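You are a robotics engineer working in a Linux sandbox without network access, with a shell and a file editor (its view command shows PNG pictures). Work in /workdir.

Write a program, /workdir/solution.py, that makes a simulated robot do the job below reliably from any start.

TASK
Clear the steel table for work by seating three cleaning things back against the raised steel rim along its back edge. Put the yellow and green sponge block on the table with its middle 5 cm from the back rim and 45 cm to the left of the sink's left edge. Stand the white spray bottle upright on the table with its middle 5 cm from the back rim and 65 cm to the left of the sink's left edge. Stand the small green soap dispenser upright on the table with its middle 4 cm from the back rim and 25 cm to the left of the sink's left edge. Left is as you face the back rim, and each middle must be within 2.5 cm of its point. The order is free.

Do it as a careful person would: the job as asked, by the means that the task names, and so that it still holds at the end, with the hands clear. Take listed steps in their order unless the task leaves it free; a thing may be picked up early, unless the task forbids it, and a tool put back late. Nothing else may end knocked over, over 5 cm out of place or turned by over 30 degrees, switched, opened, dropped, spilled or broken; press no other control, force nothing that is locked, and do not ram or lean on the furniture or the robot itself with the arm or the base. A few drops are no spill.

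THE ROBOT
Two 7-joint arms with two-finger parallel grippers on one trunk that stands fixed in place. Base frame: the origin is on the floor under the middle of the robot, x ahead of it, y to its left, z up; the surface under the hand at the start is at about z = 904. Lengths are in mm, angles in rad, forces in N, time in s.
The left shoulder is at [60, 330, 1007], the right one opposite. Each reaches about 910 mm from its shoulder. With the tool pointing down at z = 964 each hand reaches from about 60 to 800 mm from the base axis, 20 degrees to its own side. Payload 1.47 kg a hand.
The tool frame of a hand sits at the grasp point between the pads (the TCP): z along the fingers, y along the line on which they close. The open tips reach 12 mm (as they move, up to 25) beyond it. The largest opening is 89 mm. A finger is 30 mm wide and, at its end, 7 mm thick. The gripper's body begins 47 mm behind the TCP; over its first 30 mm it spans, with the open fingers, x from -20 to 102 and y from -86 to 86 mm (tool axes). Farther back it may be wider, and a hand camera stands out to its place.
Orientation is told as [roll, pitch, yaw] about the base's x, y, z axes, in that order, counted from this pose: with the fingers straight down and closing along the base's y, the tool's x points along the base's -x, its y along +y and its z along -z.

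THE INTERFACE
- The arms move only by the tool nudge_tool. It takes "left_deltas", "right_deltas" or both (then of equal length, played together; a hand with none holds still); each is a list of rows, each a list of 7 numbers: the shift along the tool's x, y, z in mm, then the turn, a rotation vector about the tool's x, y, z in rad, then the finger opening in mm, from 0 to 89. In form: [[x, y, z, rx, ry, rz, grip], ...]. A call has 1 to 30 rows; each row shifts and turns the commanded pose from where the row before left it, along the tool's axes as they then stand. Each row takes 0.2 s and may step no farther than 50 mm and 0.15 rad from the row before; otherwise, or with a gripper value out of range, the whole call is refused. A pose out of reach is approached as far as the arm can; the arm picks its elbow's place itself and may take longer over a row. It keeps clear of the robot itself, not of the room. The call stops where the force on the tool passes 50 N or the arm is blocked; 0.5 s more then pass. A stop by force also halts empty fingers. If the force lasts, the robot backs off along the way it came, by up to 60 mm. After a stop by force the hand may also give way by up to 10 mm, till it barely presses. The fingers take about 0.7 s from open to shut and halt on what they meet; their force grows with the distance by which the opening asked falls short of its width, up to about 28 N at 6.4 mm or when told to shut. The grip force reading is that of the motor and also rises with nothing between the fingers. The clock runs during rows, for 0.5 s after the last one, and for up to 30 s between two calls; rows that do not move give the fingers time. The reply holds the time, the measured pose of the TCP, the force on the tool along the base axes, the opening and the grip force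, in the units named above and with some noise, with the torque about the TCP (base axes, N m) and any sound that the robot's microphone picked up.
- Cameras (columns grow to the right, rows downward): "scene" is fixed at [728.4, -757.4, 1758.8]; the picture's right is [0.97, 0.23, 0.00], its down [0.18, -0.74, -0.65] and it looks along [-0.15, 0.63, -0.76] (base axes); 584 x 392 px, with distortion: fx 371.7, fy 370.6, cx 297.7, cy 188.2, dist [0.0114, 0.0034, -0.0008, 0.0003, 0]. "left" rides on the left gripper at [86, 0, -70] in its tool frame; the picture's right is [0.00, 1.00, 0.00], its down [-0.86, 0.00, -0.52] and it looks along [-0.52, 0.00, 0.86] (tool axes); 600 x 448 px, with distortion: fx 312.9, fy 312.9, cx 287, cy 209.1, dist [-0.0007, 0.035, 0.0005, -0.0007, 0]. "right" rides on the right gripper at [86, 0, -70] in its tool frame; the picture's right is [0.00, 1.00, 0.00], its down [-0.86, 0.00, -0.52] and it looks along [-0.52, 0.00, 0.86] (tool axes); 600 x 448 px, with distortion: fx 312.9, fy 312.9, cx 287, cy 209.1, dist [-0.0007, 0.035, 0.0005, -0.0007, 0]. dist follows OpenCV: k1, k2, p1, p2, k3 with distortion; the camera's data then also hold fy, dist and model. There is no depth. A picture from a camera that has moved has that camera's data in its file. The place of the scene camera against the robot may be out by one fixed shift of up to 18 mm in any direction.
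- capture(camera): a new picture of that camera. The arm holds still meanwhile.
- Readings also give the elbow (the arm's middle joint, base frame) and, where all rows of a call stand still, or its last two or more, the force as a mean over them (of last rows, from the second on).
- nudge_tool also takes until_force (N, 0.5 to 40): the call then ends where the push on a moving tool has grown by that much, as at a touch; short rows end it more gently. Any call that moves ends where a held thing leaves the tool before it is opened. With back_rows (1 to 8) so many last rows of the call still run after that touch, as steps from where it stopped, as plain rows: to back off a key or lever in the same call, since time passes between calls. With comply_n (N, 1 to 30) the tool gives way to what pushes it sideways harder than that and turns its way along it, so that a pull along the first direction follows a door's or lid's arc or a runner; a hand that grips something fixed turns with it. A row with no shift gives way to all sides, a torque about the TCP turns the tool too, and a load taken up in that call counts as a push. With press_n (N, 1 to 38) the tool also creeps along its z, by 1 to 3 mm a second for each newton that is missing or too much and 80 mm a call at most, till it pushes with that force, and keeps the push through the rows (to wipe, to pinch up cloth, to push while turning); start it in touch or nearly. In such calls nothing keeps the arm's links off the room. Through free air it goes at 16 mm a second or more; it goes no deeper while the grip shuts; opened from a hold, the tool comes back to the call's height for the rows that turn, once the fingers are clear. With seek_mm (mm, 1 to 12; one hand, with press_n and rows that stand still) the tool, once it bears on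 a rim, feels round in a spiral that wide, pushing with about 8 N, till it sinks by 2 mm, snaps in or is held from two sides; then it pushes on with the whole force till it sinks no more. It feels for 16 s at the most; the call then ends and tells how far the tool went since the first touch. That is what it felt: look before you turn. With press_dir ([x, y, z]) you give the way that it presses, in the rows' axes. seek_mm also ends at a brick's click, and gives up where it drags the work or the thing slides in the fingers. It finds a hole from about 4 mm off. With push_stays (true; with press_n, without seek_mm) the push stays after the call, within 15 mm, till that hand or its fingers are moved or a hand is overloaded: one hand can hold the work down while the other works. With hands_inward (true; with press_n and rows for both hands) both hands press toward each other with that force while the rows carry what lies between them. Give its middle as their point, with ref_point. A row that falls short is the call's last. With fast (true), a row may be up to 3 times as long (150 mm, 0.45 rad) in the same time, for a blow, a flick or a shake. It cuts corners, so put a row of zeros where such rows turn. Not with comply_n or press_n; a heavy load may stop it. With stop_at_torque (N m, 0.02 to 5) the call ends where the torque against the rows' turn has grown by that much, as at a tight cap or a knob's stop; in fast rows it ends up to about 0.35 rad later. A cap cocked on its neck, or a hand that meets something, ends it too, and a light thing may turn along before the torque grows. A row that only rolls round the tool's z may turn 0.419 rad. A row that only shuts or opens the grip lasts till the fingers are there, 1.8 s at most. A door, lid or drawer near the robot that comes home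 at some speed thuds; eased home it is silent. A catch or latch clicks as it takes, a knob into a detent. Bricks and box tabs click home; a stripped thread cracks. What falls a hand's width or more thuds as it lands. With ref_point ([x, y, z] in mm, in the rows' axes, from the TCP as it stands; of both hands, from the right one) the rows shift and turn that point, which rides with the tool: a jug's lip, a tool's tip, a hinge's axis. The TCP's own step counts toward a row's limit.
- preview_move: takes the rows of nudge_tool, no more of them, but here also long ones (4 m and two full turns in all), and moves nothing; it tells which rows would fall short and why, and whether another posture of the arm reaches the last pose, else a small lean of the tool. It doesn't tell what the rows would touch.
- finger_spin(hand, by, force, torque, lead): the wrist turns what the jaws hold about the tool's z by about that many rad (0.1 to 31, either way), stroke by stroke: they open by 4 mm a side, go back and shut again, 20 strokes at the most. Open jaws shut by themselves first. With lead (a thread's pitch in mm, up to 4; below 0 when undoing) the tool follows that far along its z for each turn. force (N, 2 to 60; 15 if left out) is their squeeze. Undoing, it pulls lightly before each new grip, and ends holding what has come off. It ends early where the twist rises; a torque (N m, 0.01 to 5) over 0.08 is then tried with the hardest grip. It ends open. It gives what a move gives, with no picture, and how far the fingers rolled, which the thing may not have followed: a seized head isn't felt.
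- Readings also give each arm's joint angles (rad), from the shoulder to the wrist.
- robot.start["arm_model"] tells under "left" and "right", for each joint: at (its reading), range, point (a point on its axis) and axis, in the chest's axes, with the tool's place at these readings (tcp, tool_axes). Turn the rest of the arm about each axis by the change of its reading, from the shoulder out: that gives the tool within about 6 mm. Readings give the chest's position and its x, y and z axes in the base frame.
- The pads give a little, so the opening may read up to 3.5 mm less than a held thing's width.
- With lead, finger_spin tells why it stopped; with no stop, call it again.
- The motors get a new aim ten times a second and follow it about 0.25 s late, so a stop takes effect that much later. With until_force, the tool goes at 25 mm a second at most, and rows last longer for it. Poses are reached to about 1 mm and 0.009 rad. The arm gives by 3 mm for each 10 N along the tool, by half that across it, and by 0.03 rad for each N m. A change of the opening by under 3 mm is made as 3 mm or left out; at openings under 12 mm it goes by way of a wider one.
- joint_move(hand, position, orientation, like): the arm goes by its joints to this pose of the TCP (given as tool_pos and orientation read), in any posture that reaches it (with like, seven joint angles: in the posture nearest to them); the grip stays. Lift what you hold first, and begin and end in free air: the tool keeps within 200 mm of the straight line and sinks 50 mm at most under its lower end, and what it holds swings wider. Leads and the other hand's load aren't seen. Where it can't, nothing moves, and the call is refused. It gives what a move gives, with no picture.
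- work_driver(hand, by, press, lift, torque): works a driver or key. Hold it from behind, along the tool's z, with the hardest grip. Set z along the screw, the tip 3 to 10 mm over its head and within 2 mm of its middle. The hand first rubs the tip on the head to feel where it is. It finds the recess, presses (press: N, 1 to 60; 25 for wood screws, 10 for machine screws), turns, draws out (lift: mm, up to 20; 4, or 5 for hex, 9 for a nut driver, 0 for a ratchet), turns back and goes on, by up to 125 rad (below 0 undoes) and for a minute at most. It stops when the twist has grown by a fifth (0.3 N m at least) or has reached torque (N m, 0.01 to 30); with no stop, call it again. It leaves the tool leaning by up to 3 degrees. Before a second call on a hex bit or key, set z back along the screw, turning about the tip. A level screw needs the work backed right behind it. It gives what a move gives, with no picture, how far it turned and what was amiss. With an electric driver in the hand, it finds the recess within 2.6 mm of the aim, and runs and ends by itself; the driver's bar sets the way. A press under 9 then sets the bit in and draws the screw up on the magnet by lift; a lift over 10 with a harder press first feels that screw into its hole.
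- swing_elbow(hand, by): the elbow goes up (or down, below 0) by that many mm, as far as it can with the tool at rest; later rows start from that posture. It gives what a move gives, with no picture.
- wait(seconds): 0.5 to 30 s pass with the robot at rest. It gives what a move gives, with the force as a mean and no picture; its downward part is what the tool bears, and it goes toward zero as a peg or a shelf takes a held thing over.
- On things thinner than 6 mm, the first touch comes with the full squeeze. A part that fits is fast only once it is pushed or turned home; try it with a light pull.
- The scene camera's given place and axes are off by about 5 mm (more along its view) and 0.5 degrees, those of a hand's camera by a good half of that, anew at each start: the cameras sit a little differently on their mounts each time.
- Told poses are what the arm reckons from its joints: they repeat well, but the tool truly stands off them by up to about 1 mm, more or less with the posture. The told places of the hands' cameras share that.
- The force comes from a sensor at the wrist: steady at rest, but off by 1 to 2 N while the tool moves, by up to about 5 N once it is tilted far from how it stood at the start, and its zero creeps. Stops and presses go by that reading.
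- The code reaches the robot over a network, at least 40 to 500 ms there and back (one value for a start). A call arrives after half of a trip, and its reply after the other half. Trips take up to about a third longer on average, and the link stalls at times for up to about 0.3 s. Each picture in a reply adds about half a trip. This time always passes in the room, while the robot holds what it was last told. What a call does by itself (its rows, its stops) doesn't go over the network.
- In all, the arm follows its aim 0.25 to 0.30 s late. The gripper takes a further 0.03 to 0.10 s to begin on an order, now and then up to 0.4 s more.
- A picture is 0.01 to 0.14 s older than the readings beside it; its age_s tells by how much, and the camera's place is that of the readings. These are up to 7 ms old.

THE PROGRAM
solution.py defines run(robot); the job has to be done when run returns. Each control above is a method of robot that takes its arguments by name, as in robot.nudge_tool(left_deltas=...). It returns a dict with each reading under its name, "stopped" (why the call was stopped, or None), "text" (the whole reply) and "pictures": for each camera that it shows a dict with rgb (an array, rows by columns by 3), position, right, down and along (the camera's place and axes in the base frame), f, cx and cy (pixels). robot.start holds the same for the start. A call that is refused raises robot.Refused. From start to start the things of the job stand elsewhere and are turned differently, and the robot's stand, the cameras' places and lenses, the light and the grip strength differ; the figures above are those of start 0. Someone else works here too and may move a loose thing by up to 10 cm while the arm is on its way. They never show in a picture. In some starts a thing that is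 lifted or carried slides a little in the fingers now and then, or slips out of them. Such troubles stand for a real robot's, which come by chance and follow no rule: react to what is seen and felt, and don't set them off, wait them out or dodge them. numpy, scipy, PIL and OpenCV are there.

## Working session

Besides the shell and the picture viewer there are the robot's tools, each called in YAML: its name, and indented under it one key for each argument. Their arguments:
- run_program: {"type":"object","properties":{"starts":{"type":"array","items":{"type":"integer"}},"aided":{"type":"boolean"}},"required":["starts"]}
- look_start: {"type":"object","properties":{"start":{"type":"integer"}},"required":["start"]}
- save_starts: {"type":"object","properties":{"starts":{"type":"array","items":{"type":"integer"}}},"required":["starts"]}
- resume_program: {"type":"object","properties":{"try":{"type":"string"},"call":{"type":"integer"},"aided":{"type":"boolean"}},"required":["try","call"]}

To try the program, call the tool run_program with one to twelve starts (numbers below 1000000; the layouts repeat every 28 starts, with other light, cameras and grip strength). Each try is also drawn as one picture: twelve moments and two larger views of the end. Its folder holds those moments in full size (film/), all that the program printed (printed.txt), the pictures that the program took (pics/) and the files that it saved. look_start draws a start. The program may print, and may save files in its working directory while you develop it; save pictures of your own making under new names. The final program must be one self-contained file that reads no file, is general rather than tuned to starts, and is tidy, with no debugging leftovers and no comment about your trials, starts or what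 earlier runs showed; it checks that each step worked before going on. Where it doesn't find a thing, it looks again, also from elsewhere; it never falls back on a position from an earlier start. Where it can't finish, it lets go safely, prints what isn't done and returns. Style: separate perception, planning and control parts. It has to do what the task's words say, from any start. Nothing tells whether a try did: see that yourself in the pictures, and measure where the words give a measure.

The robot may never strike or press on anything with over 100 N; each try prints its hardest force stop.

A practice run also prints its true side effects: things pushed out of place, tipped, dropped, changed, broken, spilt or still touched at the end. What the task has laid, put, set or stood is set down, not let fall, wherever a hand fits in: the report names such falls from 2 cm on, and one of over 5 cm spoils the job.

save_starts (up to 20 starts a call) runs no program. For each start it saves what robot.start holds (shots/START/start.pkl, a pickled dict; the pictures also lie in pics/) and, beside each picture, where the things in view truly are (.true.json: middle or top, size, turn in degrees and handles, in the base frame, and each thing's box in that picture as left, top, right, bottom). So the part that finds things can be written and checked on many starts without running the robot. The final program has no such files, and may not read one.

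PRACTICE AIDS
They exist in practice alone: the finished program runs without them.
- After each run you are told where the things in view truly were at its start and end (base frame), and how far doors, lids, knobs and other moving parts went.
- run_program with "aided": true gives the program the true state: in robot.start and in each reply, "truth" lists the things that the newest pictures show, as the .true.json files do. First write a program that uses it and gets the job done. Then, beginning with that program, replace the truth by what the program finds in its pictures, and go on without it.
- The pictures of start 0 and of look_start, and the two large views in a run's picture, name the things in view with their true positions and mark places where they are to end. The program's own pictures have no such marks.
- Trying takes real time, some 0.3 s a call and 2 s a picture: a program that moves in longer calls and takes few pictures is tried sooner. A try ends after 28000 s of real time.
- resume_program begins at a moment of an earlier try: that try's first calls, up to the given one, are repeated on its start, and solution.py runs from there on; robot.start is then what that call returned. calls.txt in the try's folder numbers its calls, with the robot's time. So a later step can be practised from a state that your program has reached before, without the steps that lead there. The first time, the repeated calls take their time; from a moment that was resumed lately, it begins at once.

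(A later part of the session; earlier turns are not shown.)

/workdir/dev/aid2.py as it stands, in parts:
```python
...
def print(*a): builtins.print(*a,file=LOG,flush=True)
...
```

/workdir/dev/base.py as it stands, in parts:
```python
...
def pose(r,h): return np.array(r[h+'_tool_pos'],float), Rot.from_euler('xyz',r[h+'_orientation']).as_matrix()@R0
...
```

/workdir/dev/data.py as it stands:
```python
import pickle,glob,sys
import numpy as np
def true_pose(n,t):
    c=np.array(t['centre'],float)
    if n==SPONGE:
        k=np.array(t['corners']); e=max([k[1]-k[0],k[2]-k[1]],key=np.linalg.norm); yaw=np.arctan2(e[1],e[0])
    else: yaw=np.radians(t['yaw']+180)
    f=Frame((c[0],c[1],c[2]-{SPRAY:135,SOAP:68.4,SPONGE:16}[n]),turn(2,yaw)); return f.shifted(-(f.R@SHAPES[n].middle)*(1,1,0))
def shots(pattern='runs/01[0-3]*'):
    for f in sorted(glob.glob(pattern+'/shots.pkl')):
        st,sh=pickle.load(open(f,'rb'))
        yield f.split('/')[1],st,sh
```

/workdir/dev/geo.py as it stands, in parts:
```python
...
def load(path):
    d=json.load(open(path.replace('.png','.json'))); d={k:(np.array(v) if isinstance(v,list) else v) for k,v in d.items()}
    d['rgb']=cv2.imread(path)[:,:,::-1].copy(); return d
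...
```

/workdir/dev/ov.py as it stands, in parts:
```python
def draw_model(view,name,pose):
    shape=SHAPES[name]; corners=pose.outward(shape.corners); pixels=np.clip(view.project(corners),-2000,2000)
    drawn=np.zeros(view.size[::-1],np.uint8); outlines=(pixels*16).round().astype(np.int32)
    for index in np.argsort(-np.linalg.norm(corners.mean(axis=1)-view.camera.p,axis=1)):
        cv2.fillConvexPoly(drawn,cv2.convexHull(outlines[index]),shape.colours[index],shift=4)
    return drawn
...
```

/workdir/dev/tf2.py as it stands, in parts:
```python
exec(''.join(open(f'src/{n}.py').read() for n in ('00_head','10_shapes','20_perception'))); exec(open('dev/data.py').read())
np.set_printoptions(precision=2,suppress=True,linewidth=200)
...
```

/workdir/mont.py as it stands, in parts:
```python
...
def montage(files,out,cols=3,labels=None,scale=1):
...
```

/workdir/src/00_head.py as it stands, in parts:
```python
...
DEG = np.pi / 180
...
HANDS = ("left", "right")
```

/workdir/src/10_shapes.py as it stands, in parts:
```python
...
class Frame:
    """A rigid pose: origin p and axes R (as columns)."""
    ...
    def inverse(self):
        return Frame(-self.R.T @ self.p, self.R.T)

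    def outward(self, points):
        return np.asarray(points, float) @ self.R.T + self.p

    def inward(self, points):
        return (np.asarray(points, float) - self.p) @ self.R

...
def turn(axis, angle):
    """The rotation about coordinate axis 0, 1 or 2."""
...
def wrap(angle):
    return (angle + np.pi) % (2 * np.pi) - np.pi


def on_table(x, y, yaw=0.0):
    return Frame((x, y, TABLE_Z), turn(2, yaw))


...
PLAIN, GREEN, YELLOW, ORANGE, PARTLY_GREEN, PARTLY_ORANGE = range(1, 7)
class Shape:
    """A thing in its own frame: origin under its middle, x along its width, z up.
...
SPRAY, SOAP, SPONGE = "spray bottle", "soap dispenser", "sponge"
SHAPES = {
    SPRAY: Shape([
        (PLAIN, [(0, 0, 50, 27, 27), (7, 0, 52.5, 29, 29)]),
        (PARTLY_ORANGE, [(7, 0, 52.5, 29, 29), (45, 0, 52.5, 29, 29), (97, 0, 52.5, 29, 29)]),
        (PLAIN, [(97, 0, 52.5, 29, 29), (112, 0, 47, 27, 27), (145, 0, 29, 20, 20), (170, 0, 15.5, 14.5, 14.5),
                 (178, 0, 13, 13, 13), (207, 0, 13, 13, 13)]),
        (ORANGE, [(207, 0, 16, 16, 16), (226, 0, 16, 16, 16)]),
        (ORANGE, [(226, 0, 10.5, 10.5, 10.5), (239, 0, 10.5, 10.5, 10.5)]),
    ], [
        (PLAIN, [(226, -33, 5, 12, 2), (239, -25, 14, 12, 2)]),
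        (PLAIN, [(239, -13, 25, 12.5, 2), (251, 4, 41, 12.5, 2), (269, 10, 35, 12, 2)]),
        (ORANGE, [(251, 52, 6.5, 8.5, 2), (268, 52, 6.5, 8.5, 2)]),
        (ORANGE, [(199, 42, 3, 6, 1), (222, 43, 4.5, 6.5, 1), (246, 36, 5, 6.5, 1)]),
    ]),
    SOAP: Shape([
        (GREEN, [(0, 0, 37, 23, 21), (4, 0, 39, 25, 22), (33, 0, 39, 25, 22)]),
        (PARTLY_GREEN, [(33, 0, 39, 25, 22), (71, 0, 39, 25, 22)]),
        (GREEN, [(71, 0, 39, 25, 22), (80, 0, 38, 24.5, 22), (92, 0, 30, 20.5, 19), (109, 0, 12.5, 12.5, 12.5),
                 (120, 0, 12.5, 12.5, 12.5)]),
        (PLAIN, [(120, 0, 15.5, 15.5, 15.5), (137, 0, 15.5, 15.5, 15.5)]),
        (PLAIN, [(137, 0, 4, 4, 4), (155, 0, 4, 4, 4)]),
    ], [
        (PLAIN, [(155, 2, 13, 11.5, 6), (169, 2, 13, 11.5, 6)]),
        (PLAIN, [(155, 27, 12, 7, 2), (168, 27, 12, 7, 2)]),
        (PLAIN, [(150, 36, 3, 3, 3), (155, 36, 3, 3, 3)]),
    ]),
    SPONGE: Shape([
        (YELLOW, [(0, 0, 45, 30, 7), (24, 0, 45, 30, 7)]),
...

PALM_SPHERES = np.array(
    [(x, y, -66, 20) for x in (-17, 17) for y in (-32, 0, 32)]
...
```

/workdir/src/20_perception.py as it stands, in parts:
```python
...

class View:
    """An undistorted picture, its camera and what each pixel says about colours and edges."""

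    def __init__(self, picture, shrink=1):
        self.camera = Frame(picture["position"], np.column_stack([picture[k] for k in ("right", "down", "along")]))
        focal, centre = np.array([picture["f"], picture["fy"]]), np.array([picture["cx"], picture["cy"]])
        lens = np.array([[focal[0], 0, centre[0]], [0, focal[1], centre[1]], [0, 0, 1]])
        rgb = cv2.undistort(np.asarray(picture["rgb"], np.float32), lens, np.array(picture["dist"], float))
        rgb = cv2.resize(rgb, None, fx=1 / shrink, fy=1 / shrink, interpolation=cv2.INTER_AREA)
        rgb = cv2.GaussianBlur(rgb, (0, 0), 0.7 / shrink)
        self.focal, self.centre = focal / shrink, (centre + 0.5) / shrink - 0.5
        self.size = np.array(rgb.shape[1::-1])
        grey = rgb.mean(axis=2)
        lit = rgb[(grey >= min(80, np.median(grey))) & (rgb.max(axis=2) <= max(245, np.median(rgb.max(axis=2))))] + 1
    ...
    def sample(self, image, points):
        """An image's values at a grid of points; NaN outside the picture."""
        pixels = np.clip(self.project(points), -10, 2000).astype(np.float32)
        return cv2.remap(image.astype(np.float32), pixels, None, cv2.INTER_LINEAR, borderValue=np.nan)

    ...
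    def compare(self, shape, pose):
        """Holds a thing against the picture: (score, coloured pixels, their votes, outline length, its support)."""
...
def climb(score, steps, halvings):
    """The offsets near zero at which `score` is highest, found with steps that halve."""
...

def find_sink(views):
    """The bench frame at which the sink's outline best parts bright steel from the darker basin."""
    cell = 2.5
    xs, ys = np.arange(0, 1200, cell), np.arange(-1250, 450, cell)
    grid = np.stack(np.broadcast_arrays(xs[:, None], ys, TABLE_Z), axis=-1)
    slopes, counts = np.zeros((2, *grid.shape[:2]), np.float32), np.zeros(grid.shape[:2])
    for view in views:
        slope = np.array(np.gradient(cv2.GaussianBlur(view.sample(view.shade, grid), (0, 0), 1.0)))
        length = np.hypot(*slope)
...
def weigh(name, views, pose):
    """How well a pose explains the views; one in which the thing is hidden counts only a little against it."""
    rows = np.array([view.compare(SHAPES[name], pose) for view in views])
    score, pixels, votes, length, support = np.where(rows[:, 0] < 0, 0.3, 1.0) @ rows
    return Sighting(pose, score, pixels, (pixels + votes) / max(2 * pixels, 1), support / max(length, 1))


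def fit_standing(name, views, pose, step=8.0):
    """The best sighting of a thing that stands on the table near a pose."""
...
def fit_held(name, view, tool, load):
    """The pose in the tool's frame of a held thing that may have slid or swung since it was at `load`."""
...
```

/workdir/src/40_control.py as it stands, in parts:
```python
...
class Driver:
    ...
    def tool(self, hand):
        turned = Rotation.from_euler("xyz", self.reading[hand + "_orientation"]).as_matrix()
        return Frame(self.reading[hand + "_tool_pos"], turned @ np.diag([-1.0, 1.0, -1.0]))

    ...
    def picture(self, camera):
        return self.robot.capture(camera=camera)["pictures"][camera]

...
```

```bash
cd /workdir && python - <<'E'
s=open('src/10_shapes.py').read()
s=s.replace('''PALM_SPHERES = np.array(''','''# Edges (from, to, outward) of an open finger that its hand's camera sees against the room.
FINGER_EDGES = [((15, 52, 9), (15, 52, -4), (0, 1, 0)), ((15, 46, 10.8), (15, 50, 10.8), (0, 0, 1)),
                ((11, 44.6, 11), (-10, 44.6, 11), (0, -1, 0)), ((-15, 44.7, 6), (-15, 44.7, -20), (0, -1, 0))]

PALM_SPHERES = np.array(''')
open('src/10_shapes.py','w').write(s)
s=open('src/20_perception.py').read()
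s=s.replace('''    def __init__(self, picture, shrink=1):
        self.camera = Frame(picture["position"], np.column_stack([picture[k] for k in ("right", "down", "along")]))
''','''    def __init__(self, picture, shift=(0, 0, 0), shrink=1):
        self.camera = camera_frame(picture) * Frame(shift)
''').replace('''class View:''','''def camera_frame(picture):
    return Frame(picture["position"], np.column_stack([picture[k] for k in ("right", "down", "along")]))


class View:''')
s=s.replace('''def find_sink(views):''','''def find_camera_shift(views, mount):
    """How far a hand camera sits off its told `mount`, along its own axes, from the outline of the open fingers."""
    inner, outer = (mount.inward([(point + side * np.array(outward)) * (1, hand, 1) for start, end, outward in FINGER_EDGES
                                  for point in np.linspace(start, end, 8) for hand in (1, -1)]) for side in (-0.7, 0.7))

    def scores(shifts):
        steps = [view.sample(view.shade, view.camera.outward(outer - shifts[:, None]))
                 - view.sample(view.shade, view.camera.outward(inner - shifts[:, None])) for view in views]
        return np.nan_to_num(steps).mean(axis=(0, 2)) - 2e-4 * np.sum(shifts ** 2, axis=1)

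    shifts = np.array(list(product(np.arange(-8.0, 8.1), repeat=3)))
    start = shifts[scores(shifts).argmax()]
    shift = start + climb(lambda d: scores((start + d)[None])[0], (0.5, 0.5, 0.5), 3)
    return shift if scores(shift[None])[0] > 0.3 else np.zeros(3)


def find_sink(views):''')
open('src/20_perception.py','w').write(s)
d=open('dev/data.py').read()
if 'MOUNT' not in d:
    d+='''
MOUNT=Frame((86,0,-70),np.array([[0,1,0],[-.8572,0,-.515],[-.515,0,.8572]]).T)
def shifts(sh):
    return {h:find_camera_shift([View(x['pic']) for x in sh if x['cam']==h and x['tag'] in('survey','home','look0','look1')],MOUNT) for h in HANDS}
def tool_of(x): return camera_frame(x['pic'])*MOUNT.inverse()
'''
open('dev/data.py','w').write(d)
E
cat > dev/tn.py <<'E'
exec(''.join(open(f'src/{n}.py').read() for n in ('00_head','10_shapes','20_perception'))); exec(open('dev/data.py').read())
import time,collections
np.set_printoptions(precision=1,suppress=True,linewidth=200)
rng=np.random.default_rng(0); R=collections.defaultdict(list); t0=time.time(); cnt=0
for name,st,sh in shots('runs/01[023]*'):
    S=shifts(sh)
    for x in sh:
        tag=x['tag'].split(' ')[0]
        if tag not in('standoff','near','entry','placed'): continue
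        n=x['tag'].split(' ',1)[1]; P=true_pose(n,x['truth'][n]); k=1+(n==SPONGE)
        g=on_table(*(P.p[:2]+rng.normal(0,4,2)),P.yaw+rng.normal(0,5)*DEG)
        for cal in ((1,) if len(sys.argv)>1 else (0,1)):
            v=View(x['pic'],S[x['cam']]*cal,2); s=fit_standing(n,[v],g,5); cnt+=1
            hd=np.arctan2(*v.camera.R[1::-1,0])+np.pi/2; e=turn(2,-hd)@(s.pose.p-P.p)
            R[n,tag,cal].append((*e[:2],wrap((s.pose.yaw-P.yaw)*k)/DEG/k,s.match*100,s.outline*100,s.pixels))
for k in sorted(R):
    a=np.array(R[k]); print(k,len(a),'mean',a.mean(0)[:3],'sd',a.std(0)[:3],'max',np.abs(a).max(0)[:3],'min',a.min(0)[3:])
print((time.time()-t0)/cnt)
E
OMP_NUM_THREADS=1 python dev/tn.py
```

```text
('soap dispenser', 'entry', 0) 18 mean [ 0.5 -0.8 -2.6] sd [3.1 1.6 3.6] max [6.  3.7 8.3] min [  83.5   57.8 1938.7]
('soap dispenser', 'entry', 1) 18 mean [-0.  -0.  -2.1] sd [0.6 0.5 3.9] max [1.2 0.9 7.7] min [  85.7   55.8 2028.8]
('soap dispenser', 'near', 0) 18 mean [ 0.1 -0.7 -3.1] sd [2.7 1.5 2.8] max [5.9 3.2 7.5] min [  82.2   61.7 1737.7]
('soap dispenser', 'near', 1) 18 mean [-0.4 -0.1 -3. ] sd [0.6 0.5 3.3] max [1.6 1.1 7.3] min [  84.8   61.9 1788.4]
('soap dispenser', 'placed', 0) 18 mean [ 0.3 -0.5 -3.3] sd [2.8 2.  4.9] max [ 6.2  4.3 16.2] min [  84.4   67.2 1240.8]
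('soap dispenser', 'placed', 1) 18 mean [-0.2  0.2 -2.5] sd [1.  0.9 4.4] max [2.4 2.1 8.7] min [  87.9   64.6 1218.3]
('soap dispenser', 'standoff', 0) 18 mean [-0.2 -0.5 -4.2] sd [2.5 1.6 4. ] max [ 6.4  3.5 11.3] min [  83.4   66.4 1316.3]
('soap dispenser', 'standoff', 1) 18 mean [-0.8  0.  -3.3] sd [0.7 0.6 3.2] max [2.  1.2 9.1] min [  86.6   66.2 1305.4]
('sponge', 'entry', 0) 18 mean [ 2.7 -0.6  0.1] sd [2.7 2.1 0.9] max [10.1  4.8  1.6] min [   94.9    58.3 10265.1]
('sponge', 'entry', 1) 18 mean [ 2.5 -0.1  0.1] sd [1.4 0.6 1.2] max [5.8 1.3 2.4] min [   96.9    59.9 10371. ]
('sponge', 'near', 0) 18 mean [-0.2 -0.3 -0.2] sd [2.4 2.  1.1] max [5.8 4.2 2.6] min [  99.8   61.9 5807.3]
('sponge', 'near', 1) 18 mean [-0.3 -0.1  0.2] sd [1.6 0.9 1.1] max [3.1 1.7 1.8] min [  99.5   68.1 5902.4]
('sponge', 'placed', 0) 18 mean [-0.8 -0.4 -0.4] sd [2.3 1.7 1. ] max [4.5 3.9 2.6] min [  99.2   69.7 3522.3]
('sponge', 'placed', 1) 18 mean [-1.1  0.4  0.2] sd [1.  1.  0.6] max [3.1 2.7 1.1] min [  99.5   69.6 3583.1]
('sponge', 'standoff', 0) 18 mean [-0.6 -0.7  0.3] sd [2.7 2.1 0.9] max [5.  4.6 2.6] min [  99.7   69.5 3629.5]
('sponge', 'standoff', 1) 18 mean [-0.8 -0.2  0. ] sd [0.9 0.7 0.6] max [2.7 1.4 1.6] min [  99.3   71.6 3677.5]
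('spray bottle', 'entry', 0) 21 mean [1.  0.5 0.1] sd [2.9 1.9 1.3] max [9.  4.5 3.5] min [ 0.  53.4 57. ]
('spray bottle', 'entry', 1) 21 mean [ 0.8  1.1 -0.9] sd [1.6 2.9 3.2] max [ 4.3 13.3 14.2] min [ 0.  39.7 26.1]
('spray bottle', 'near', 0) 21 mean [1.6 0.7 0.1] sd [2.7 1.7 1.1] max [6.9 3.8 3.8] min [ 0.  55.7 38. ]
('spray bottle', 'near', 1) 21 mean [1.7 0.4 0.1] sd [1.5 0.7 0.7] max [5.2 1.8 1.4] min [ 0.  57.2 36. ]
('spray bottle', 'placed', 0) 21 mean [3.1 0.4 0.2] sd [5.9 7.1 3.4] max [21.5 24.6 11.6] min [26.8 37.8 41. ]
('spray bottle', 'placed', 1) 21 mean [ 3.3  0.2 -0. ] sd [5.6 8.3 2.5] max [21.6 32.6  7.6] min [ 0.  35.5 43. ]
('spray bottle', 'standoff', 0) 21 mean [ 2.   0.7 -0. ] sd [3.5 1.9 1.3] max [11.4  4.3  3.2] min [24.  61.8 96.9]
('spray bottle', 'standoff', 1) 21 mean [2.8 1.  0. ] sd [2.3 0.8 0.7] max [11.3  2.2  1.7] min [ 0.  63.5 49. ]
0.05393997619026586
```

```bash
cd /workdir && cat > dev/o2.py <<'E'
exec(''.join(open(f'src/{n}.py').read() for n in ('00_head','10_shapes','20_perception'))); exec(open('dev/data.py').read()); exec(open('dev/ov.py').read())
sys.path.insert(0,'.'); from mont import montage
n={'spr':SPRAY,'soa':SOAP,'spo':SPONGE}[sys.argv[1]]; ims=[]; lab=[]
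def over(x,shift,pose,crop=np.s_[:,110:470]):
    v=View(x['pic'],shift); d=draw_model(v,n,pose); im=np.ascontiguousarray(x['pic']['rgb'][...,::-1])
    e=cv2.morphologyEx(d,cv2.MORPH_GRADIENT,np.ones((2,2),np.uint8))>0; im[e]=(im[e]*0.5+np.array([128,0,0])).astype(np.uint8); return im[crop]
if __name__=='__main__':
  for name,st,sh in shots(sys.argv[2]):
    S=shifts(sh)
    for x in sh:
        if x['tag'].split(' ')[0] in sys.argv[3].split(',') and n in x['tag']:
            ims.append(over(x,S[x['cam']],true_pose(n,x['truth'][n]))); lab.append(name[9:]+x['tag'][:6])
  montage(ims[:15],'v/a.png',5,lab)
E
python dev/o2.py spr 'runs/013_start1[045]' standoff,near,entry,gripped,placed
```

```text
(no output)
```

View /workdir/v/a.png

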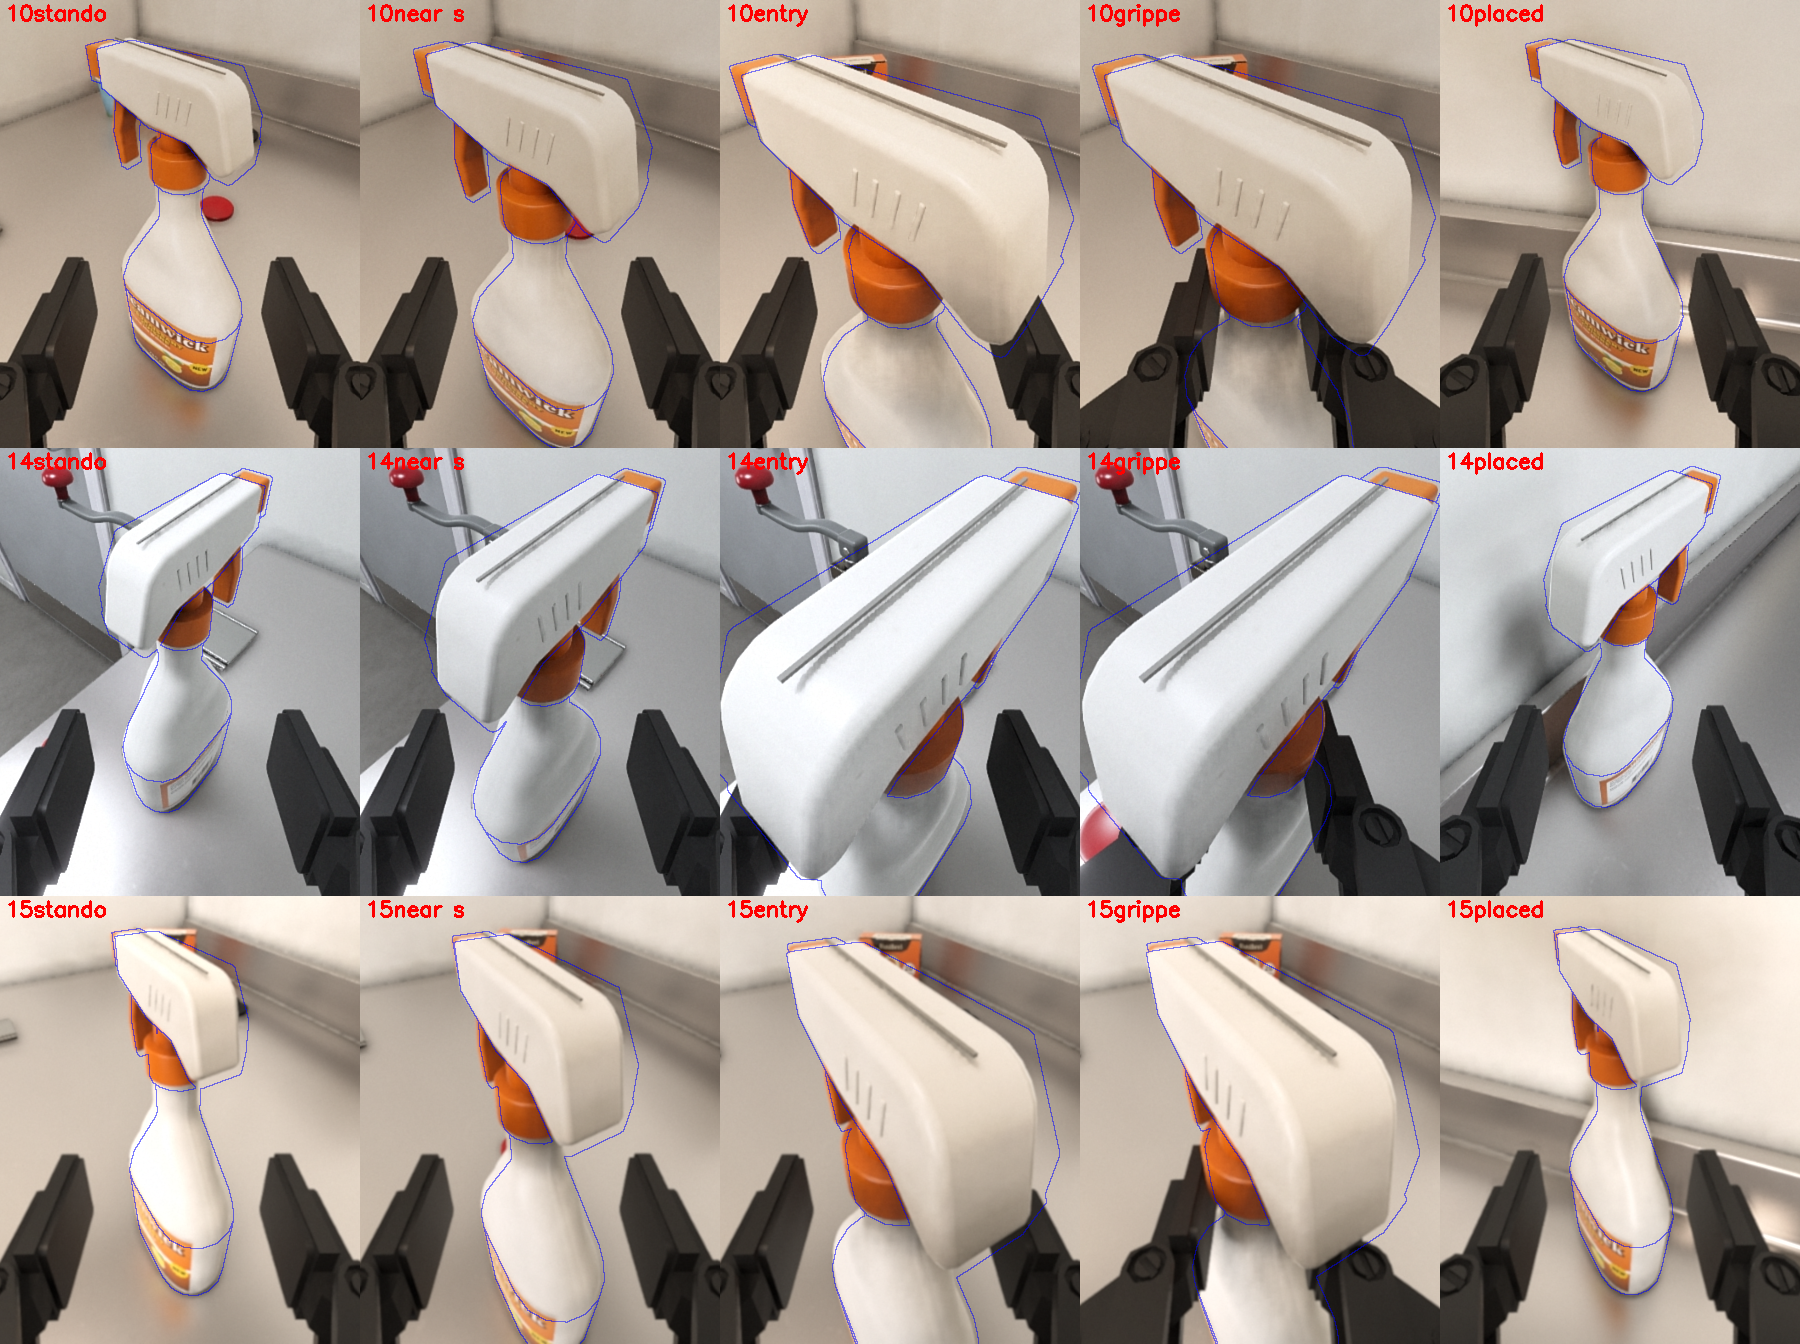

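```bash
cd /workdir && cat > dev/refine.py <<'E'
exec(''.join(open(f'src/{n}.py').read() for n in ('00_head','10_shapes','20_perception'))); exec(open('dev/data.py').read())
import time
n={'spr':SPRAY,'soa':SOAP}[sys.argv[1]]; D=[]
for name,st,sh in shots('runs/01[234]*'):
    if not sh: continue
    S=shifts(sh)
    for x in sh:
        t=x['tag'].split(' ')[0]
        if x['cam']=='scene': continue
        if t in('standoff','placed') and n in x['tag']: v=View(x['pic'],S[x['cam']],1); P=true_pose(n,x['truth'][n])
        elif t in('near',) and n in x['tag']: v=View(x['pic'],S[x['cam']],2); P=true_pose(n,x['truth'][n])
        elif t in('home','look0','look1'): v=View(x['pic'],S[x['cam']]); P=true_pose(n,sh[-1]['truth'][n])
        else: continue
        s=weigh(n,[v],P)
        if s.score>200:
            if ' ' not in x['tag']:
                P=fit_standing(n,[v],P,1.5).pose
            D.append((v,P,np.sqrt(1/max(s.pixels,1000))))
D=D[::2] if len(D)>90 else D
print(len(D))
if n==SPRAY:
    p0=dict(a0=50,b0=27,a1=52.5,b1=29,r1=29,z2=97,a3=47,b3=27,z3=112,a4=29,b4=20,z4=145,a5=15.5,z5=170,n=13,z6=207,c=16,z7=226,s=10.5,
      h0z=226,h0b=-37,h0f=-29,h1z=239,h1b=-37,h1f=-13,h2z=251,h2b=-34,h2f=45,h3z=263,h3b=-28,h4z=268,h4b=-20,w=12,wt=10,h1g=12,nz0=251,nz1=267,nf=58.5,nw=8.5,
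      t0z=199,t0x=42,t0a=3,t1z=222,t1x=43,t1a=4.5,t2x=36,t2a=5,tw=6.5)
    def sec(z,b,f,w,r=3): return (z,(b+f)/2,(f-b)/2,w,min(r,(f-b)/2,w))
    def make(p):
        globals().update(p)
        return [(PLAIN,[(0,0,a0,b0,b0),(7,0,a1,b1,min(r1,b1))]),(PARTLY_ORANGE,[(7,0,a1,b1,min(r1,b1)),(45,0,a1,b1,min(r1,b1)),(z2,0,a1,b1,min(r1,b1))]),
         (PLAIN,[(z2,0,a1,b1,min(r1,b1)),(z3,0,a3,b3,b3),(z4,0,a4,b4,b4),(z5,0,a5,a5-1,a5-1),(z5+8,0,p['n'],p['n'],p['n']),(z6,0,p['n'],p['n'],p['n'])]),(ORANGE,[(z6,0,c,c,c),(z7,0,c,c,c)]),(ORANGE,[(z7,0,p['s'],p['s'],p['s']),(h1z,0,p['s'],p['s'],p['s'])])],[
         (PLAIN,[sec(h0z,h0b,h0f,w),sec(h1z,h1b,h1f,w)]),(PLAIN,[sec(h1z,h1b,h1g,w),sec(h2z,h2b,h2f,w),sec(h3z,h3b,h2f,w),sec(h4z,h4b,h2f,wt)]),
         (ORANGE,[sec(nz0,h2f,nf,nw,2),sec(nz1,h2f,nf,nw,2)]),(ORANGE,[(t0z,t0x,t0a,tw,1),(t1z,t1x,t1a,tw,1),(246,t2x,t2a,tw,1)])]
else:
    p0=dict(a0=37,b0=23,a1=39,b1=25,r1=22,z1=33,z2=71,z3=80,a3=38,b3=24.5,z4=92,a4=30,b4=20.5,z5=109,nk=12.5,z6=120,c=15.5,z7=137,st=4,z8=155,z9=169,hb=-11,hf=15,hw=11.5,sf=39,sw=7,sz0=155,sz1=168)
    def sec(z,b,f,w,r=3): return (z,(b+f)/2,(f-b)/2,w,min(r,(f-b)/2,w))
    def make(p):
        globals().update(p); r=min(r1,b1)
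        return [(GREEN,[(0,0,a0,b0,min(r,b0)),(4,0,a1,b1,r),(z1,0,a1,b1,r)]),(PARTLY_GREEN,[(z1,0,a1,b1,r),(z2,0,a1,b1,r)]),(GREEN,[(z2,0,a1,b1,r),(z3,0,a3,b3,min(r,b3)),(z4,0,a4,b4,min(r,b4)),(z5,0,nk,nk,nk),(z6,0,nk,nk,nk)]),
          (PLAIN,[(z6,0,c,c,c),(z7,0,c,c,c)]),(PLAIN,[(z7,0,p['st'],p['st'],p['st']),(z8,0,p['st'],p['st'],p['st'])])],[(PLAIN,[sec(z8,hb,hf,hw,6),sec(z9,hb,hf,hw,6)]),(PLAIN,[sec(sz0,hf,sf,sw,2),sec(sz1,hf,sf,sw,2)]),(PLAIN,[(150,sf-3,3,3,3),(sz0,sf-3,3,3,3)])]
name_=n
def score(p):
    S=Shape(*make(p)); tot=0
    for v,P,k in D:
        r=v.compare(S,P); tot+=k*(r[2]*0.6+6*(r[4]-0.55*r[3])+0.6*(r[0]-3*(r[4]-0.3*r[3])-r[2])*0.5)
    return tot
P0=dict(p0); p=dict(p0); top=score(p); print(top); t0=time.time()
fixed={'z1','z2'}
for step in (2,1,1,0.5):
    for k in p:
        if k in fixed: continue
        for sgn in (1,-1):
            moved_=False
            while abs(p[k]+sgn*step-P0[k])<=7:
                q={**p,k:p[k]+sgn*step}; val=score(q)
                if val>top+0.3: p,top,moved_=q,val,True
                else: break
            if moved_: break
    print(step,round(top),round(time.time()-t0),{k:(P0[k],p[k]) for k in p if p[k]!=P0[k]},flush=True)
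print(make(p))
E
(OMP_NUM_THREADS=1 python dev/refine.py spr > v/r1.txt 2>&1 &  OMP_NUM_THREADS=1 python dev/refine.py soa > v/r2.txt 2>&1; wait); tail -n 3 v/r1.txt v/r2.txt; head -2 v/r1.txt v/r2.txt
```

```text
==> v/r1.txt <==
1 1703 13 {'a1': (52.5, 51.5), 'b1': (29, 27), 'a3': (47, 50), 'b3': (27, 26), 'z3': (112, 111), 'a4': (29, 33), 'b4': (20, 14), 'z4': (145, 147), 'a5': (15.5, 19.5), 'z6': (207, 208), 'z7': (226, 228), 's': (10.5, 11.5), 'h0z': (226, 229), 'h0b': (-37, -38), 'h0f': (-29, -28), 'h1f': (-13, -9), 'h2z': (251, 249), 'h2f': (45, 46), 'h4b': (-20, -13), 'h1g': (12, 11), 'nz0': (251, 252), 'nz1': (267, 266), 'nw': (8.5, 7.5), 't0z': (199, 201), 't0a': (3, -1), 't1z': (222, 224), 't1x': (43, 44), 't1a': (4.5, 2.5), 't2x': (36, 38), 't2a': (5, 3)}
0.5 1723 17 {'a0': (50, 50.5), 'a1': (52.5, 52.0), 'b1': (29, 26.0), 'a3': (47, 50.5), 'b3': (27, 26.5), 'z3': (112, 109.5), 'a4': (29, 33), 'b4': (20, 14.5), 'z4': (145, 147), 'a5': (15.5, 19.5), 'n': (13, 13.5), 'z6': (207, 207.5), 'z7': (226, 227.5), 's': (10.5, 12.0), 'h0z': (226, 229.5), 'h0b': (-37, -38), 'h0f': (-29, -28), 'h1b': (-37, -36.5), 'h1f': (-13, -9), 'h2z': (251, 249.5), 'h2f': (45, 46), 'h4b': (-20, -13), 'h1g': (12, 11.5), 'nz0': (251, 252), 'nz1': (267, 266), 'nf': (58.5, 59.5), 'nw': (8.5, 7.5), 't0z': (199, 201), 't0a': (3, -1), 't1z': (222, 224), 't1x': (43, 44), 't1a': (4.5, 2.5), 't2x': (36, 38), 't2a': (5, 3.5)}
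([(1, [(0, 0, 50.5, 27, 27), (7, 0, 52.0, 26.0, 26.0)]), (6, [(7, 0, 52.0, 26.0, 26.0), (45, 0, 52.0, 26.0, 26.0), (97, 0, 52.0, 26.0, 26.0)]), (1, [(97, 0, 52.0, 26.0, 26.0), (109.5, 0, 50.5, 26.5, 26.5), (147, 0, 33, 14.5, 14.5), (170, 0, 19.5, 18.5, 18.5), (178, 0, 13.5, 13.5, 13.5), (207.5, 0, 13.5, 13.5, 13.5)]), (4, [(207.5, 0, 16, 16, 16), (227.5, 0, 16, 16, 16)]), (4, [(227.5, 0, 12.0, 12.0, 12.0), (239, 0, 12.0, 12.0, 12.0)])], [(1, [(229.5, -33.0, 5.0, 12, 3), (239, -22.75, 13.75, 12, 3)]), (1, [(239, -12.5, 24.0, 12, 3), (249.5, 6.0, 40.0, 12, 3), (263, 9.0, 37.0, 12, 3), (268, 16.5, 29.5, 10, 3)]), (4, [(252, 52.75, 6.75, 7.5, 2), (266, 52.75, 6.75, 7.5, 2)]), (4, [(201, 42, -1, 6.5, 1), (224, 44, 2.5, 6.5, 1), (246, 38, 3.5, 6.5, 1)])])

==> v/r2.txt <==
1 1648 5 {'b0': (23, 24), 'b1': (25, 24), 'r1': (22, 23), 'z3': (80, 78), 'b3': (24.5, 23.5), 'z4': (92, 85), 'a4': (30, 32), 'b4': (20.5, 21.5), 'z5': (109, 107), 'z6': (120, 119), 'z7': (137, 133), 'st': (4, 0), 'z8': (155, 157), 'z9': (169, 165), 'hf': (15, 16), 'sf': (39, 37), 'sw': (7, 6), 'sz1': (168, 167)}
0.5 1652 6 {'b0': (23, 24), 'b1': (25, 24), 'r1': (22, 23), 'z3': (80, 78), 'b3': (24.5, 23.5), 'z4': (92, 85), 'a4': (30, 32), 'b4': (20.5, 21.5), 'z5': (109, 107), 'z6': (120, 119), 'z7': (137, 133), 'st': (4, 0), 'z8': (155, 157.5), 'z9': (169, 165), 'hf': (15, 16), 'sf': (39, 37), 'sw': (7, 6), 'sz1': (168, 166.5)}
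([(2, [(0, 0, 37, 24, 23), (4, 0, 39, 24, 23), (33, 0, 39, 24, 23)]), (5, [(33, 0, 39, 24, 23), (71, 0, 39, 24, 23)]), (2, [(71, 0, 39, 24, 23), (78, 0, 38, 23.5, 23), (85, 0, 32, 21.5, 21.5), (107, 0, 12.5, 12.5, 12.5), (119, 0, 12.5, 12.5, 12.5)]), (1, [(119, 0, 15.5, 15.5, 15.5), (133, 0, 15.5, 15.5, 15.5)]), (1, [(133, 0, 0, 0, 0), (157.5, 0, 0, 0, 0)])], [(1, [(157.5, 2.5, 13.5, 11.5, 6), (165, 2.5, 13.5, 11.5, 6)]), (1, [(155, 26.5, 10.5, 6, 2), (166.5, 26.5, 10.5, 6, 2)]), (1, [(150, 34, 3, 3, 3), (155, 34, 3, 3, 3)])])
==> v/r1.txt <==
49
1423.8981805537544

==> v/r2.txt <==
49
1434.6780793492455
```

```bash
cd /workdir && python - <<'E'
s=open('src/10_shapes.py').read()
a=s.index("    SPRAY: Shape(["); b=s.index("    SPONGE: Shape([")
s=s[:a]+'''    SPRAY: Shape([
        (PLAIN, [(0, 0, 50, 26, 26), (7, 0, 52, 27.5, 27.5)]),
        (PARTLY_ORANGE, [(7, 0, 52, 27.5, 27.5), (45, 0, 52, 27.5, 27.5), (97, 0, 52, 27.5, 27.5)]),
        (PLAIN, [(97, 0, 52, 27.5, 27.5), (110, 0, 50, 26.5, 26.5), (147, 0, 32, 18, 18), (170, 0, 17, 14.5, 14.5),
                 (178, 0, 13.5, 13.5, 13.5), (207.5, 0, 13.5, 13.5, 13.5)]),
        (ORANGE, [(207.5, 0, 16, 16, 16), (227, 0, 16, 16, 16)]),
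        (ORANGE, [(227, 0, 11.5, 11.5, 11.5), (239, 0, 11.5, 11.5, 11.5)]),
    ], [
        (PLAIN, [(228, -33, 5, 12, 3), (239, -23, 14, 12, 3)]),
        (PLAIN, [(239, -12.5, 24.5, 12, 3), (250, 6, 40, 12, 3), (263, 9, 37, 12, 3), (268, 16, 30, 10, 3)]),
        (ORANGE, [(252, 52.5, 6.5, 7.5, 2), (266, 52.5, 6.5, 7.5, 2)]),
        (ORANGE, [(200, 42, 2, 6, 1), (223, 43.5, 3.5, 6.5, 1), (246, 37.5, 4, 6.5, 1)]),
    ]),
    SOAP: Shape([
        (GREEN, [(0, 0, 37, 23, 22), (4, 0, 39, 24.5, 23), (33, 0, 39, 24.5, 23)]),
        (PARTLY_GREEN, [(33, 0, 39, 24.5, 23), (71, 0, 39, 24.5, 23)]),
        (GREEN, [(71, 0, 39, 24.5, 23), (79, 0, 38, 24, 23), (87, 0, 32, 21.5, 21.5), (107, 0, 12.5, 12.5, 12.5),
                 (119, 0, 12.5, 12.5, 12.5)]),
        (PLAIN, [(119, 0, 15.5, 15.5, 15.5), (135, 0, 15.5, 15.5, 15.5)]),
        (PLAIN, [(135, 0, 4, 4, 4), (156, 0, 4, 4, 4)]),
    ], [
        (PLAIN, [(156, 2.5, 13.5, 11.5, 6), (167, 2.5, 13.5, 11.5, 6)]),
        (PLAIN, [(155, 27, 11, 6.5, 2), (167, 27, 11, 6.5, 2)]),
        (PLAIN, [(150, 35, 3, 3, 3), (155, 35, 3, 3, 3)]),
    ]),
'''+s[b:]
open('src/10_shapes.py','w').write(s)
t=open('dev/tn.py').read()
t=t.replace("            R[n,tag,cal]","            if np.abs(e).max()>4 or s.match<0.5: print(name,x['tag'],e[:2],'theta',round(wrap(hd-P.yaw)/DEG),'%.2f %.2f %d'%(s.match,s.outline,s.pixels),'truth score',round(weigh(n,[v],P).score),round(s.score))\n            R[n,tag,cal]")
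open('dev/tn.py','w').write(t)
E
OMP_NUM_THREADS=1 python dev/tn.py 1
```

```text
012_start10 placed spray bottle [20.2 18.3] theta -55 0.85 0.54 1254 truth score -296 944
012_start12 entry spray bottle [4.9 1.3] theta -20 0.87 0.65 537 truth score 1121 831
012_start3 entry sponge [ 5.8 -0.6] theta 0 0.97 0.75 10962 truth score 9823 10822
012_start5 placed spray bottle [ -4. -31.] theta -69 0.26 0.39 256 truth score -273 -92
012_start6 near spray bottle [0.8 0.5] theta 0 0.00 0.82 17 truth score 656 675
012_start6 entry spray bottle [0.8 1.2] theta 0 0.00 0.75 37 truth score 495 570
012_start6 placed spray bottle [-0.7 -0.1] theta 0 0.37 0.79 51 truth score 504 525
012_start8 placed spray bottle [22.  11.3] theta -65 0.89 0.67 1573 truth score -213 1342
013_start8 entry sponge [ 4.1 -0.6] theta 0 0.99 0.76 11628 truth score 11237 11862
('soap dispenser', 'entry', 1) 18 mean [-0.  -0.  -0.7] sd [0.5 0.6 2. ] max [1.2 1.  3.9] min [  88.4   65.6 1892.6]
('soap dispenser', 'near', 1) 18 mean [-0.2 -0.  -1.1] sd [0.5 0.6 1.4] max [1.  1.1 3.8] min [  88.4   71.2 1714.3]
('soap dispenser', 'placed', 1) 18 mean [ 0.2  0.2 -1.7] sd [1.2 0.8 3.7] max [3.7 1.9 9.5] min [  91.7   73.3 1165.4]
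('soap dispenser', 'standoff', 1) 18 mean [-0.4  0.1 -1.9] sd [0.9 0.5 2.1] max [2.  1.  8.6] min [  89.9   73.6 1238.9]
('sponge', 'entry', 1) 18 mean [ 2.5 -0.1  0.1] sd [1.4 0.6 1.2] max [5.8 1.3 2.4] min [   96.9    59.9 10371. ]
('sponge', 'near', 1) 18 mean [-0.3 -0.1  0.2] sd [1.6 0.9 1.1] max [3.1 1.7 1.8] min [  99.5   68.1 5902.4]
('sponge', 'placed', 1) 18 mean [-1.1  0.4  0.2] sd [1.  1.  0.6] max [3.1 2.7 1.1] min [  99.5   69.6 3583.1]
('sponge', 'standoff', 1) 18 mean [-0.8 -0.2  0. ] sd [0.9 0.7 0.6] max [2.7 1.4 1.6] min [  99.3   71.6 3677.5]
('spray bottle', 'entry', 1) 21 mean [1.  0.9 0.3] sd [1.3 0.8 0.7] max [4.9 2.2 2.4] min [ 0.  61.8 37. ]
('spray bottle', 'near', 1) 21 mean [1.1 0.7 0.4] sd [0.8 0.6 0.6] max [3.  1.9 1.5] min [ 0.  71.2 17. ]
('spray bottle', 'placed', 1) 21 mean [ 2.4  0.3 -0.2] sd [6.2 8.3 3.8] max [22.  31.  15.1] min [26.  39.4 51.1]
('spray bottle', 'standoff', 1) 21 mean [1.4 0.8 0.2] sd [0.9 0.6 0.5] max [3.1 2.  1.2] min [64.5 72.6 42.3]
0.07010749975840251
```

```bash
cd /workdir && cat > dev/th.py <<'E'
exec(''.join(open(f'src/{n}.py').read() for n in ('00_head','10_shapes','20_perception'))); exec(open('dev/data.py').read())
import time,collections
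np.set_printoptions(precision=1,suppress=True,linewidth=200)
R=collections.defaultdict(list)
for name,st,sh in shots('runs/01[23]*'):
    S=shifts(sh)
    for x in sh:
        tag=x['tag'].split(' ')[0]
        if tag not in('gripped','lifted','slid','held'): continue
        n=x['tag'].split(' ',1)[1]; tool=tool_of(x); t=x['truth'][n]
        if tag=='gripped': load=tool.inverse()*true_pose(n,t); first=load; rel0=tool.inward(t['centre'])
        v=View(x['pic'],S[x['cam']],2); s=fit_held(n,v,tool,load); load=tool.inverse()*s.pose
        mid=SHAPES[n].middle.copy(); mid[2]={SPRAY:135,SOAP:68.4,SPONGE:16}[n]
        rel=tool.inward(t['centre']); e=load.outward(mid)-rel; tilt=np.degrees(np.arccos(min(1,s.pose.R[2,2])))
        if np.linalg.norm(rel-rel0)>4 or np.abs(e).max()>4: print(name,'%-14s'%x['tag'][:14],'true shift',rel-rel0,'tilt',t.get('tilt'),'| err',e,'tilt %.1f'%tilt,'m%.2f o%.2f p%d'%(s.match,s.outline,s.pixels),'g',x['reading'][x['cam']+'_opening'])
        else: R[n].append((*e,tilt,s.match*100,s.outline*100))
for k in sorted(R):
    a=np.array(R[k]); print(k,len(a),'mean',a.mean(0),'sd',a.std(0),'max',np.abs(a).max(0)[:4],'min',a.min(0)[4:])
E
OMP_NUM_THREADS=1 python dev/th.py
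```

```text
Traceback (most recent call last):
  File "/workdir/dev/th.py", line 12, in <module>
    v=View(x['pic'],S[x['cam']],2); s=fit_held(n,v,tool,load); load=tool.inverse()*s.pose
                                                        ^^^^
NameError: name 'load' is not defined. Did you mean: 'float'?
```

```bash
cd /workdir && sed -i "s/        if tag not in('gripped','lifted','slid','held'): continue/        if tag=='entry': n=x['tag'].split(' ',1)[1]; load=tool_of(x).inverse()*true_pose(n,x['truth'][n]); rel0=tool_of(x).inward(x['truth'][n]['centre'])\n&/" dev/th.py && OMP_NUM_THREADS=1 python dev/th.py
```

```text
012_start10 lifted spray b true shift [-12.2   0.9   1.3] tilt 1 | err [-0.1 -0.9  1.9] tilt 0.8 m0.97 o0.69 p1596 g 32.3
012_start10 held spray bot true shift [-15.2   1.1 -17.9] tilt 13 | err [-1.2 -1.1  0.6] tilt 13.7 m0.98 o0.64 p2062 g 32.3
012_start11 lifted soap di true shift [ 0.2  0.3 -0. ] tilt 1 | err [-4.3 -0.3  4.8] tilt 1.2 m0.98 o0.75 p1688 g 30.4
012_start11 held soap disp true shift [ 1.4  0.9 -0.1] tilt 1 | err [-5.4 -0.9  4.9] tilt 1.1 m0.98 o0.75 p1672 g 30.4
012_start11 lifted sponge  true shift [-1.6 -0.6  4.9] tilt None | err [ 6.   0.6 -3.7] tilt 5.9 m0.94 o0.87 p10169 g 46.1
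012_start11 held sponge    true shift [-1.4  0.4  5.8] tilt None | err [ 5.6 -0.4 -4.7] tilt 6.4 m0.96 o0.93 p10011 g 46.1
012_start12 held soap disp true shift [-5.  -1.   0.7] tilt 1 | err [-3.5  1.   4. ] tilt 0.8 m0.90 o0.78 p1767 g 30.9
012_start12 lifted sponge  true shift [-0.7 -0.   5.6] tilt None | err [ 5.4  0.  -2.4] tilt 5.6 m0.96 o0.81 p9152 g 45.1
012_start12 held sponge    true shift [-0.4  2.   6.3] tilt None | err [ 4.6 -2.  -3.2] tilt 6.9 m0.96 o0.71 p9169 g 45.1
012_start13 held soap disp true shift [-17.2  -3.9  -5.2] tilt 6 | err [ 9.   3.9 -1.4] tilt 1.7 m0.92 o0.73 p1637 g 30.0
012_start13 lifted sponge  true shift [-1.5 -0.7  5.6] tilt None | err [ 5.   0.7 -3.2] tilt 4.8 m0.95 o0.91 p9873 g 45.2
012_start13 held sponge    true shift [-0.1 -1.8  6.9] tilt None | err [ 3.3  1.8 -4.5] tilt 5.6 m0.95 o0.73 p9957 g 45.2
012_start3 lifted sponge  true shift [-1.9 -0.   5.4] tilt None | err [ 6.1  0.  -2.7] tilt 8.5 m0.96 o0.96 p8919 g 46.4
012_start3 held sponge    true shift [-1.9  0.1  4.8] tilt None | err [ 5.8 -0.1 -2.2] tilt 9.1 m0.97 o0.96 p8838 g 46.4
012_start4 lifted sponge  true shift [-1.9  0.3  5.6] tilt None | err [ 6.1 -0.3 -4.7] tilt 6.8 m0.96 o0.94 p10109 g 45.6
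012_start4 held sponge    true shift [-1.6 -0.7  5. ] tilt None | err [ 5.3  0.7 -2.1] tilt 8.1 m0.96 o0.79 p10079 g 45.6
012_start5 held spray bot true shift [-16.6   0.8 -14.8] tilt 10 | err [-1.3 -1.   1.8] tilt 8.7 m0.99 o0.78 p2549 g 32.3
012_start6 lifted spray b true shift [-4.7  0.2  0.9] tilt 0 | err [ 1.  -0.1  1.5] tilt 1.7 m0.44 o0.79 p18 g 32.3
012_start6 held spray bot true shift [-4.3 -0.2  1.8] tilt 0 | err [0.6 0.3 0.6] tilt 1.3 m0.14 o0.71 p16 g 32.3
012_start6 lifted sponge  true shift [-1.4 -0.2  5.4] tilt None | err [ 5.3  0.2 -1.5] tilt 8.6 m0.95 o0.94 p10172 g 45.9
012_start6 held sponge    true shift [-1.3  0.1  5.7] tilt None | err [ 5.  -0.1 -1.8] tilt 8.8 m0.96 o0.93 p10050 g 45.6
012_start7 held soap disp true shift [-4.6 -0.5  1.4] tilt 0 | err [2.4 0.5 0.1] tilt 1.4 m0.98 o0.67 p1903 g 30.4
012_start7 lifted sponge  true shift [-0.6 -0.4  5.8] tilt None | err [ 5.3  0.4 -4.7] tilt 0.2 m0.96 o0.92 p10144 g 45.2
012_start7 held sponge    true shift [-0.5 -0.5  6.2] tilt None | err [ 0.9  0.5 -1.1] tilt 3.6 m0.96 o0.90 p9852 g 45.2
012_start8 lifted spray b true shift [-13.1   2.5  -0.4] tilt 3 | err [-0.1 -2.6 -2.8] tilt 3.5 m0.95 o0.70 p2096 g 32.8
012_start8 held spray bot true shift [-12.7   2.6  -0.6] tilt 2 | err [-0.4 -2.6 -2.6] tilt 3.4 m0.95 o0.70 p2087 g 32.8
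013_start10 gripped soap d true shift [0. 0. 0.] tilt 0 | err [-0.8 -0.   4.6] tilt 3.7 m0.97 o0.81 p1253 g 30.4
013_start10 lifted soap di true shift [-0.3 -0.6  0.1] tilt 0 | err [-0.5  0.6  4.5] tilt 4.0 m0.97 o0.82 p1272 g 30.4
013_start10 held soap disp true shift [-0.3 -0.2 -0.1] tilt 0 | err [-0.6  0.2  4.6] tilt 4.0 m0.97 o0.74 p1265 g 30.4
013_start15 slid sponge    true shift [-2.4  0.7  2.9] tilt None | err [ 3.8 -0.7 -4.9] tilt 2.0 m0.97 o0.91 p8453 g 45.5
013_start15 held sponge    true shift [-2.2 -0.1  3.3] tilt None | err [ 3.2  0.1 -5.3] tilt 1.1 m0.97 o0.78 p8389 g 45.5
013_start17 held spray bot true shift [ 0.3 -1.1  0.5] tilt 0 | err [-0.9  1.1 -4.1] tilt 1.8 m0.93 o0.74 p2995 g 32.5
013_start19 slid spray bot true shift [-4.9 -0.  -0.7] tilt 0 | err [ 3.1  0.2 -8. ] tilt 5.1 m0.90 o0.62 p629 g 32.4
013_start19 held spray bot true shift [-7.8 -0.6  0.3] tilt 0 | err [ 3.2  1.  -7.3] tilt 4.2 m0.87 o0.63 p700 g 32.4
013_start19 lifted sponge  true shift [-1.3  0.2  4.5] tilt None | err [ 1.8 -0.2 -0.9] tilt 7.8 m0.96 o0.89 p10587 g 45.1
013_start19 slid sponge    true shift [-1.3 -0.7  4.4] tilt None | err [1.2 0.7 0.1] tilt 9.3 m0.97 o0.88 p10396 g 45.1
013_start19 held sponge    true shift [-2.5  0.8  4. ] tilt None | err [ 2.5 -0.8  0.6] tilt 9.3 m0.97 o0.89 p10477 g 45.1
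013_start20 gripped soap d true shift [0. 0. 0.] tilt 0 | err [-4.5  0.   2. ] tilt 0.0 m0.87 o0.71 p2283 g 30.3
013_start5 slid spray bot true shift [-7.1 -0.2  0.8] tilt 0 | err [ 0.5  0.1 -2.5] tilt 0.9 m0.95 o0.66 p2479 g 32.3
013_start5 held spray bot true shift [-6.3 -0.6  1.6] tilt 0 | err [-0.3  0.5 -3.3] tilt 0.6 m0.95 o0.66 p2457 g 32.3
013_start5 held sponge    true shift [-3.9 -1.1  2.2] tilt None | err [ 3.9  1.1 -1.2] tilt 0.7 m0.96 o0.70 p9696 g 46.1
soap dispenser 36 mean [-0.9  0.   1.6  1.1 95.2 70.5] sd [ 2.   0.4  1.1  1.5  3.2 10.2] max [4.  1.2 3.5 5.5] min [85.1 45. ]
sponge 33 mean [ 2.1  0.1 -0.1  2.4 96.9 88.4] sd [0.8 0.4 2.  2.  0.7 7.3] max [3.5 1.  3.8 7. ] min [95.7 67.9]
spray bottle 40 mean [-0.1 -0.1 -0.4  0.6 93.3 69.9] sd [0.6 0.6 1.6 0.8 4.  5.9] max [1.6 1.6 3.4 3.4] min [83.  56.6]
```

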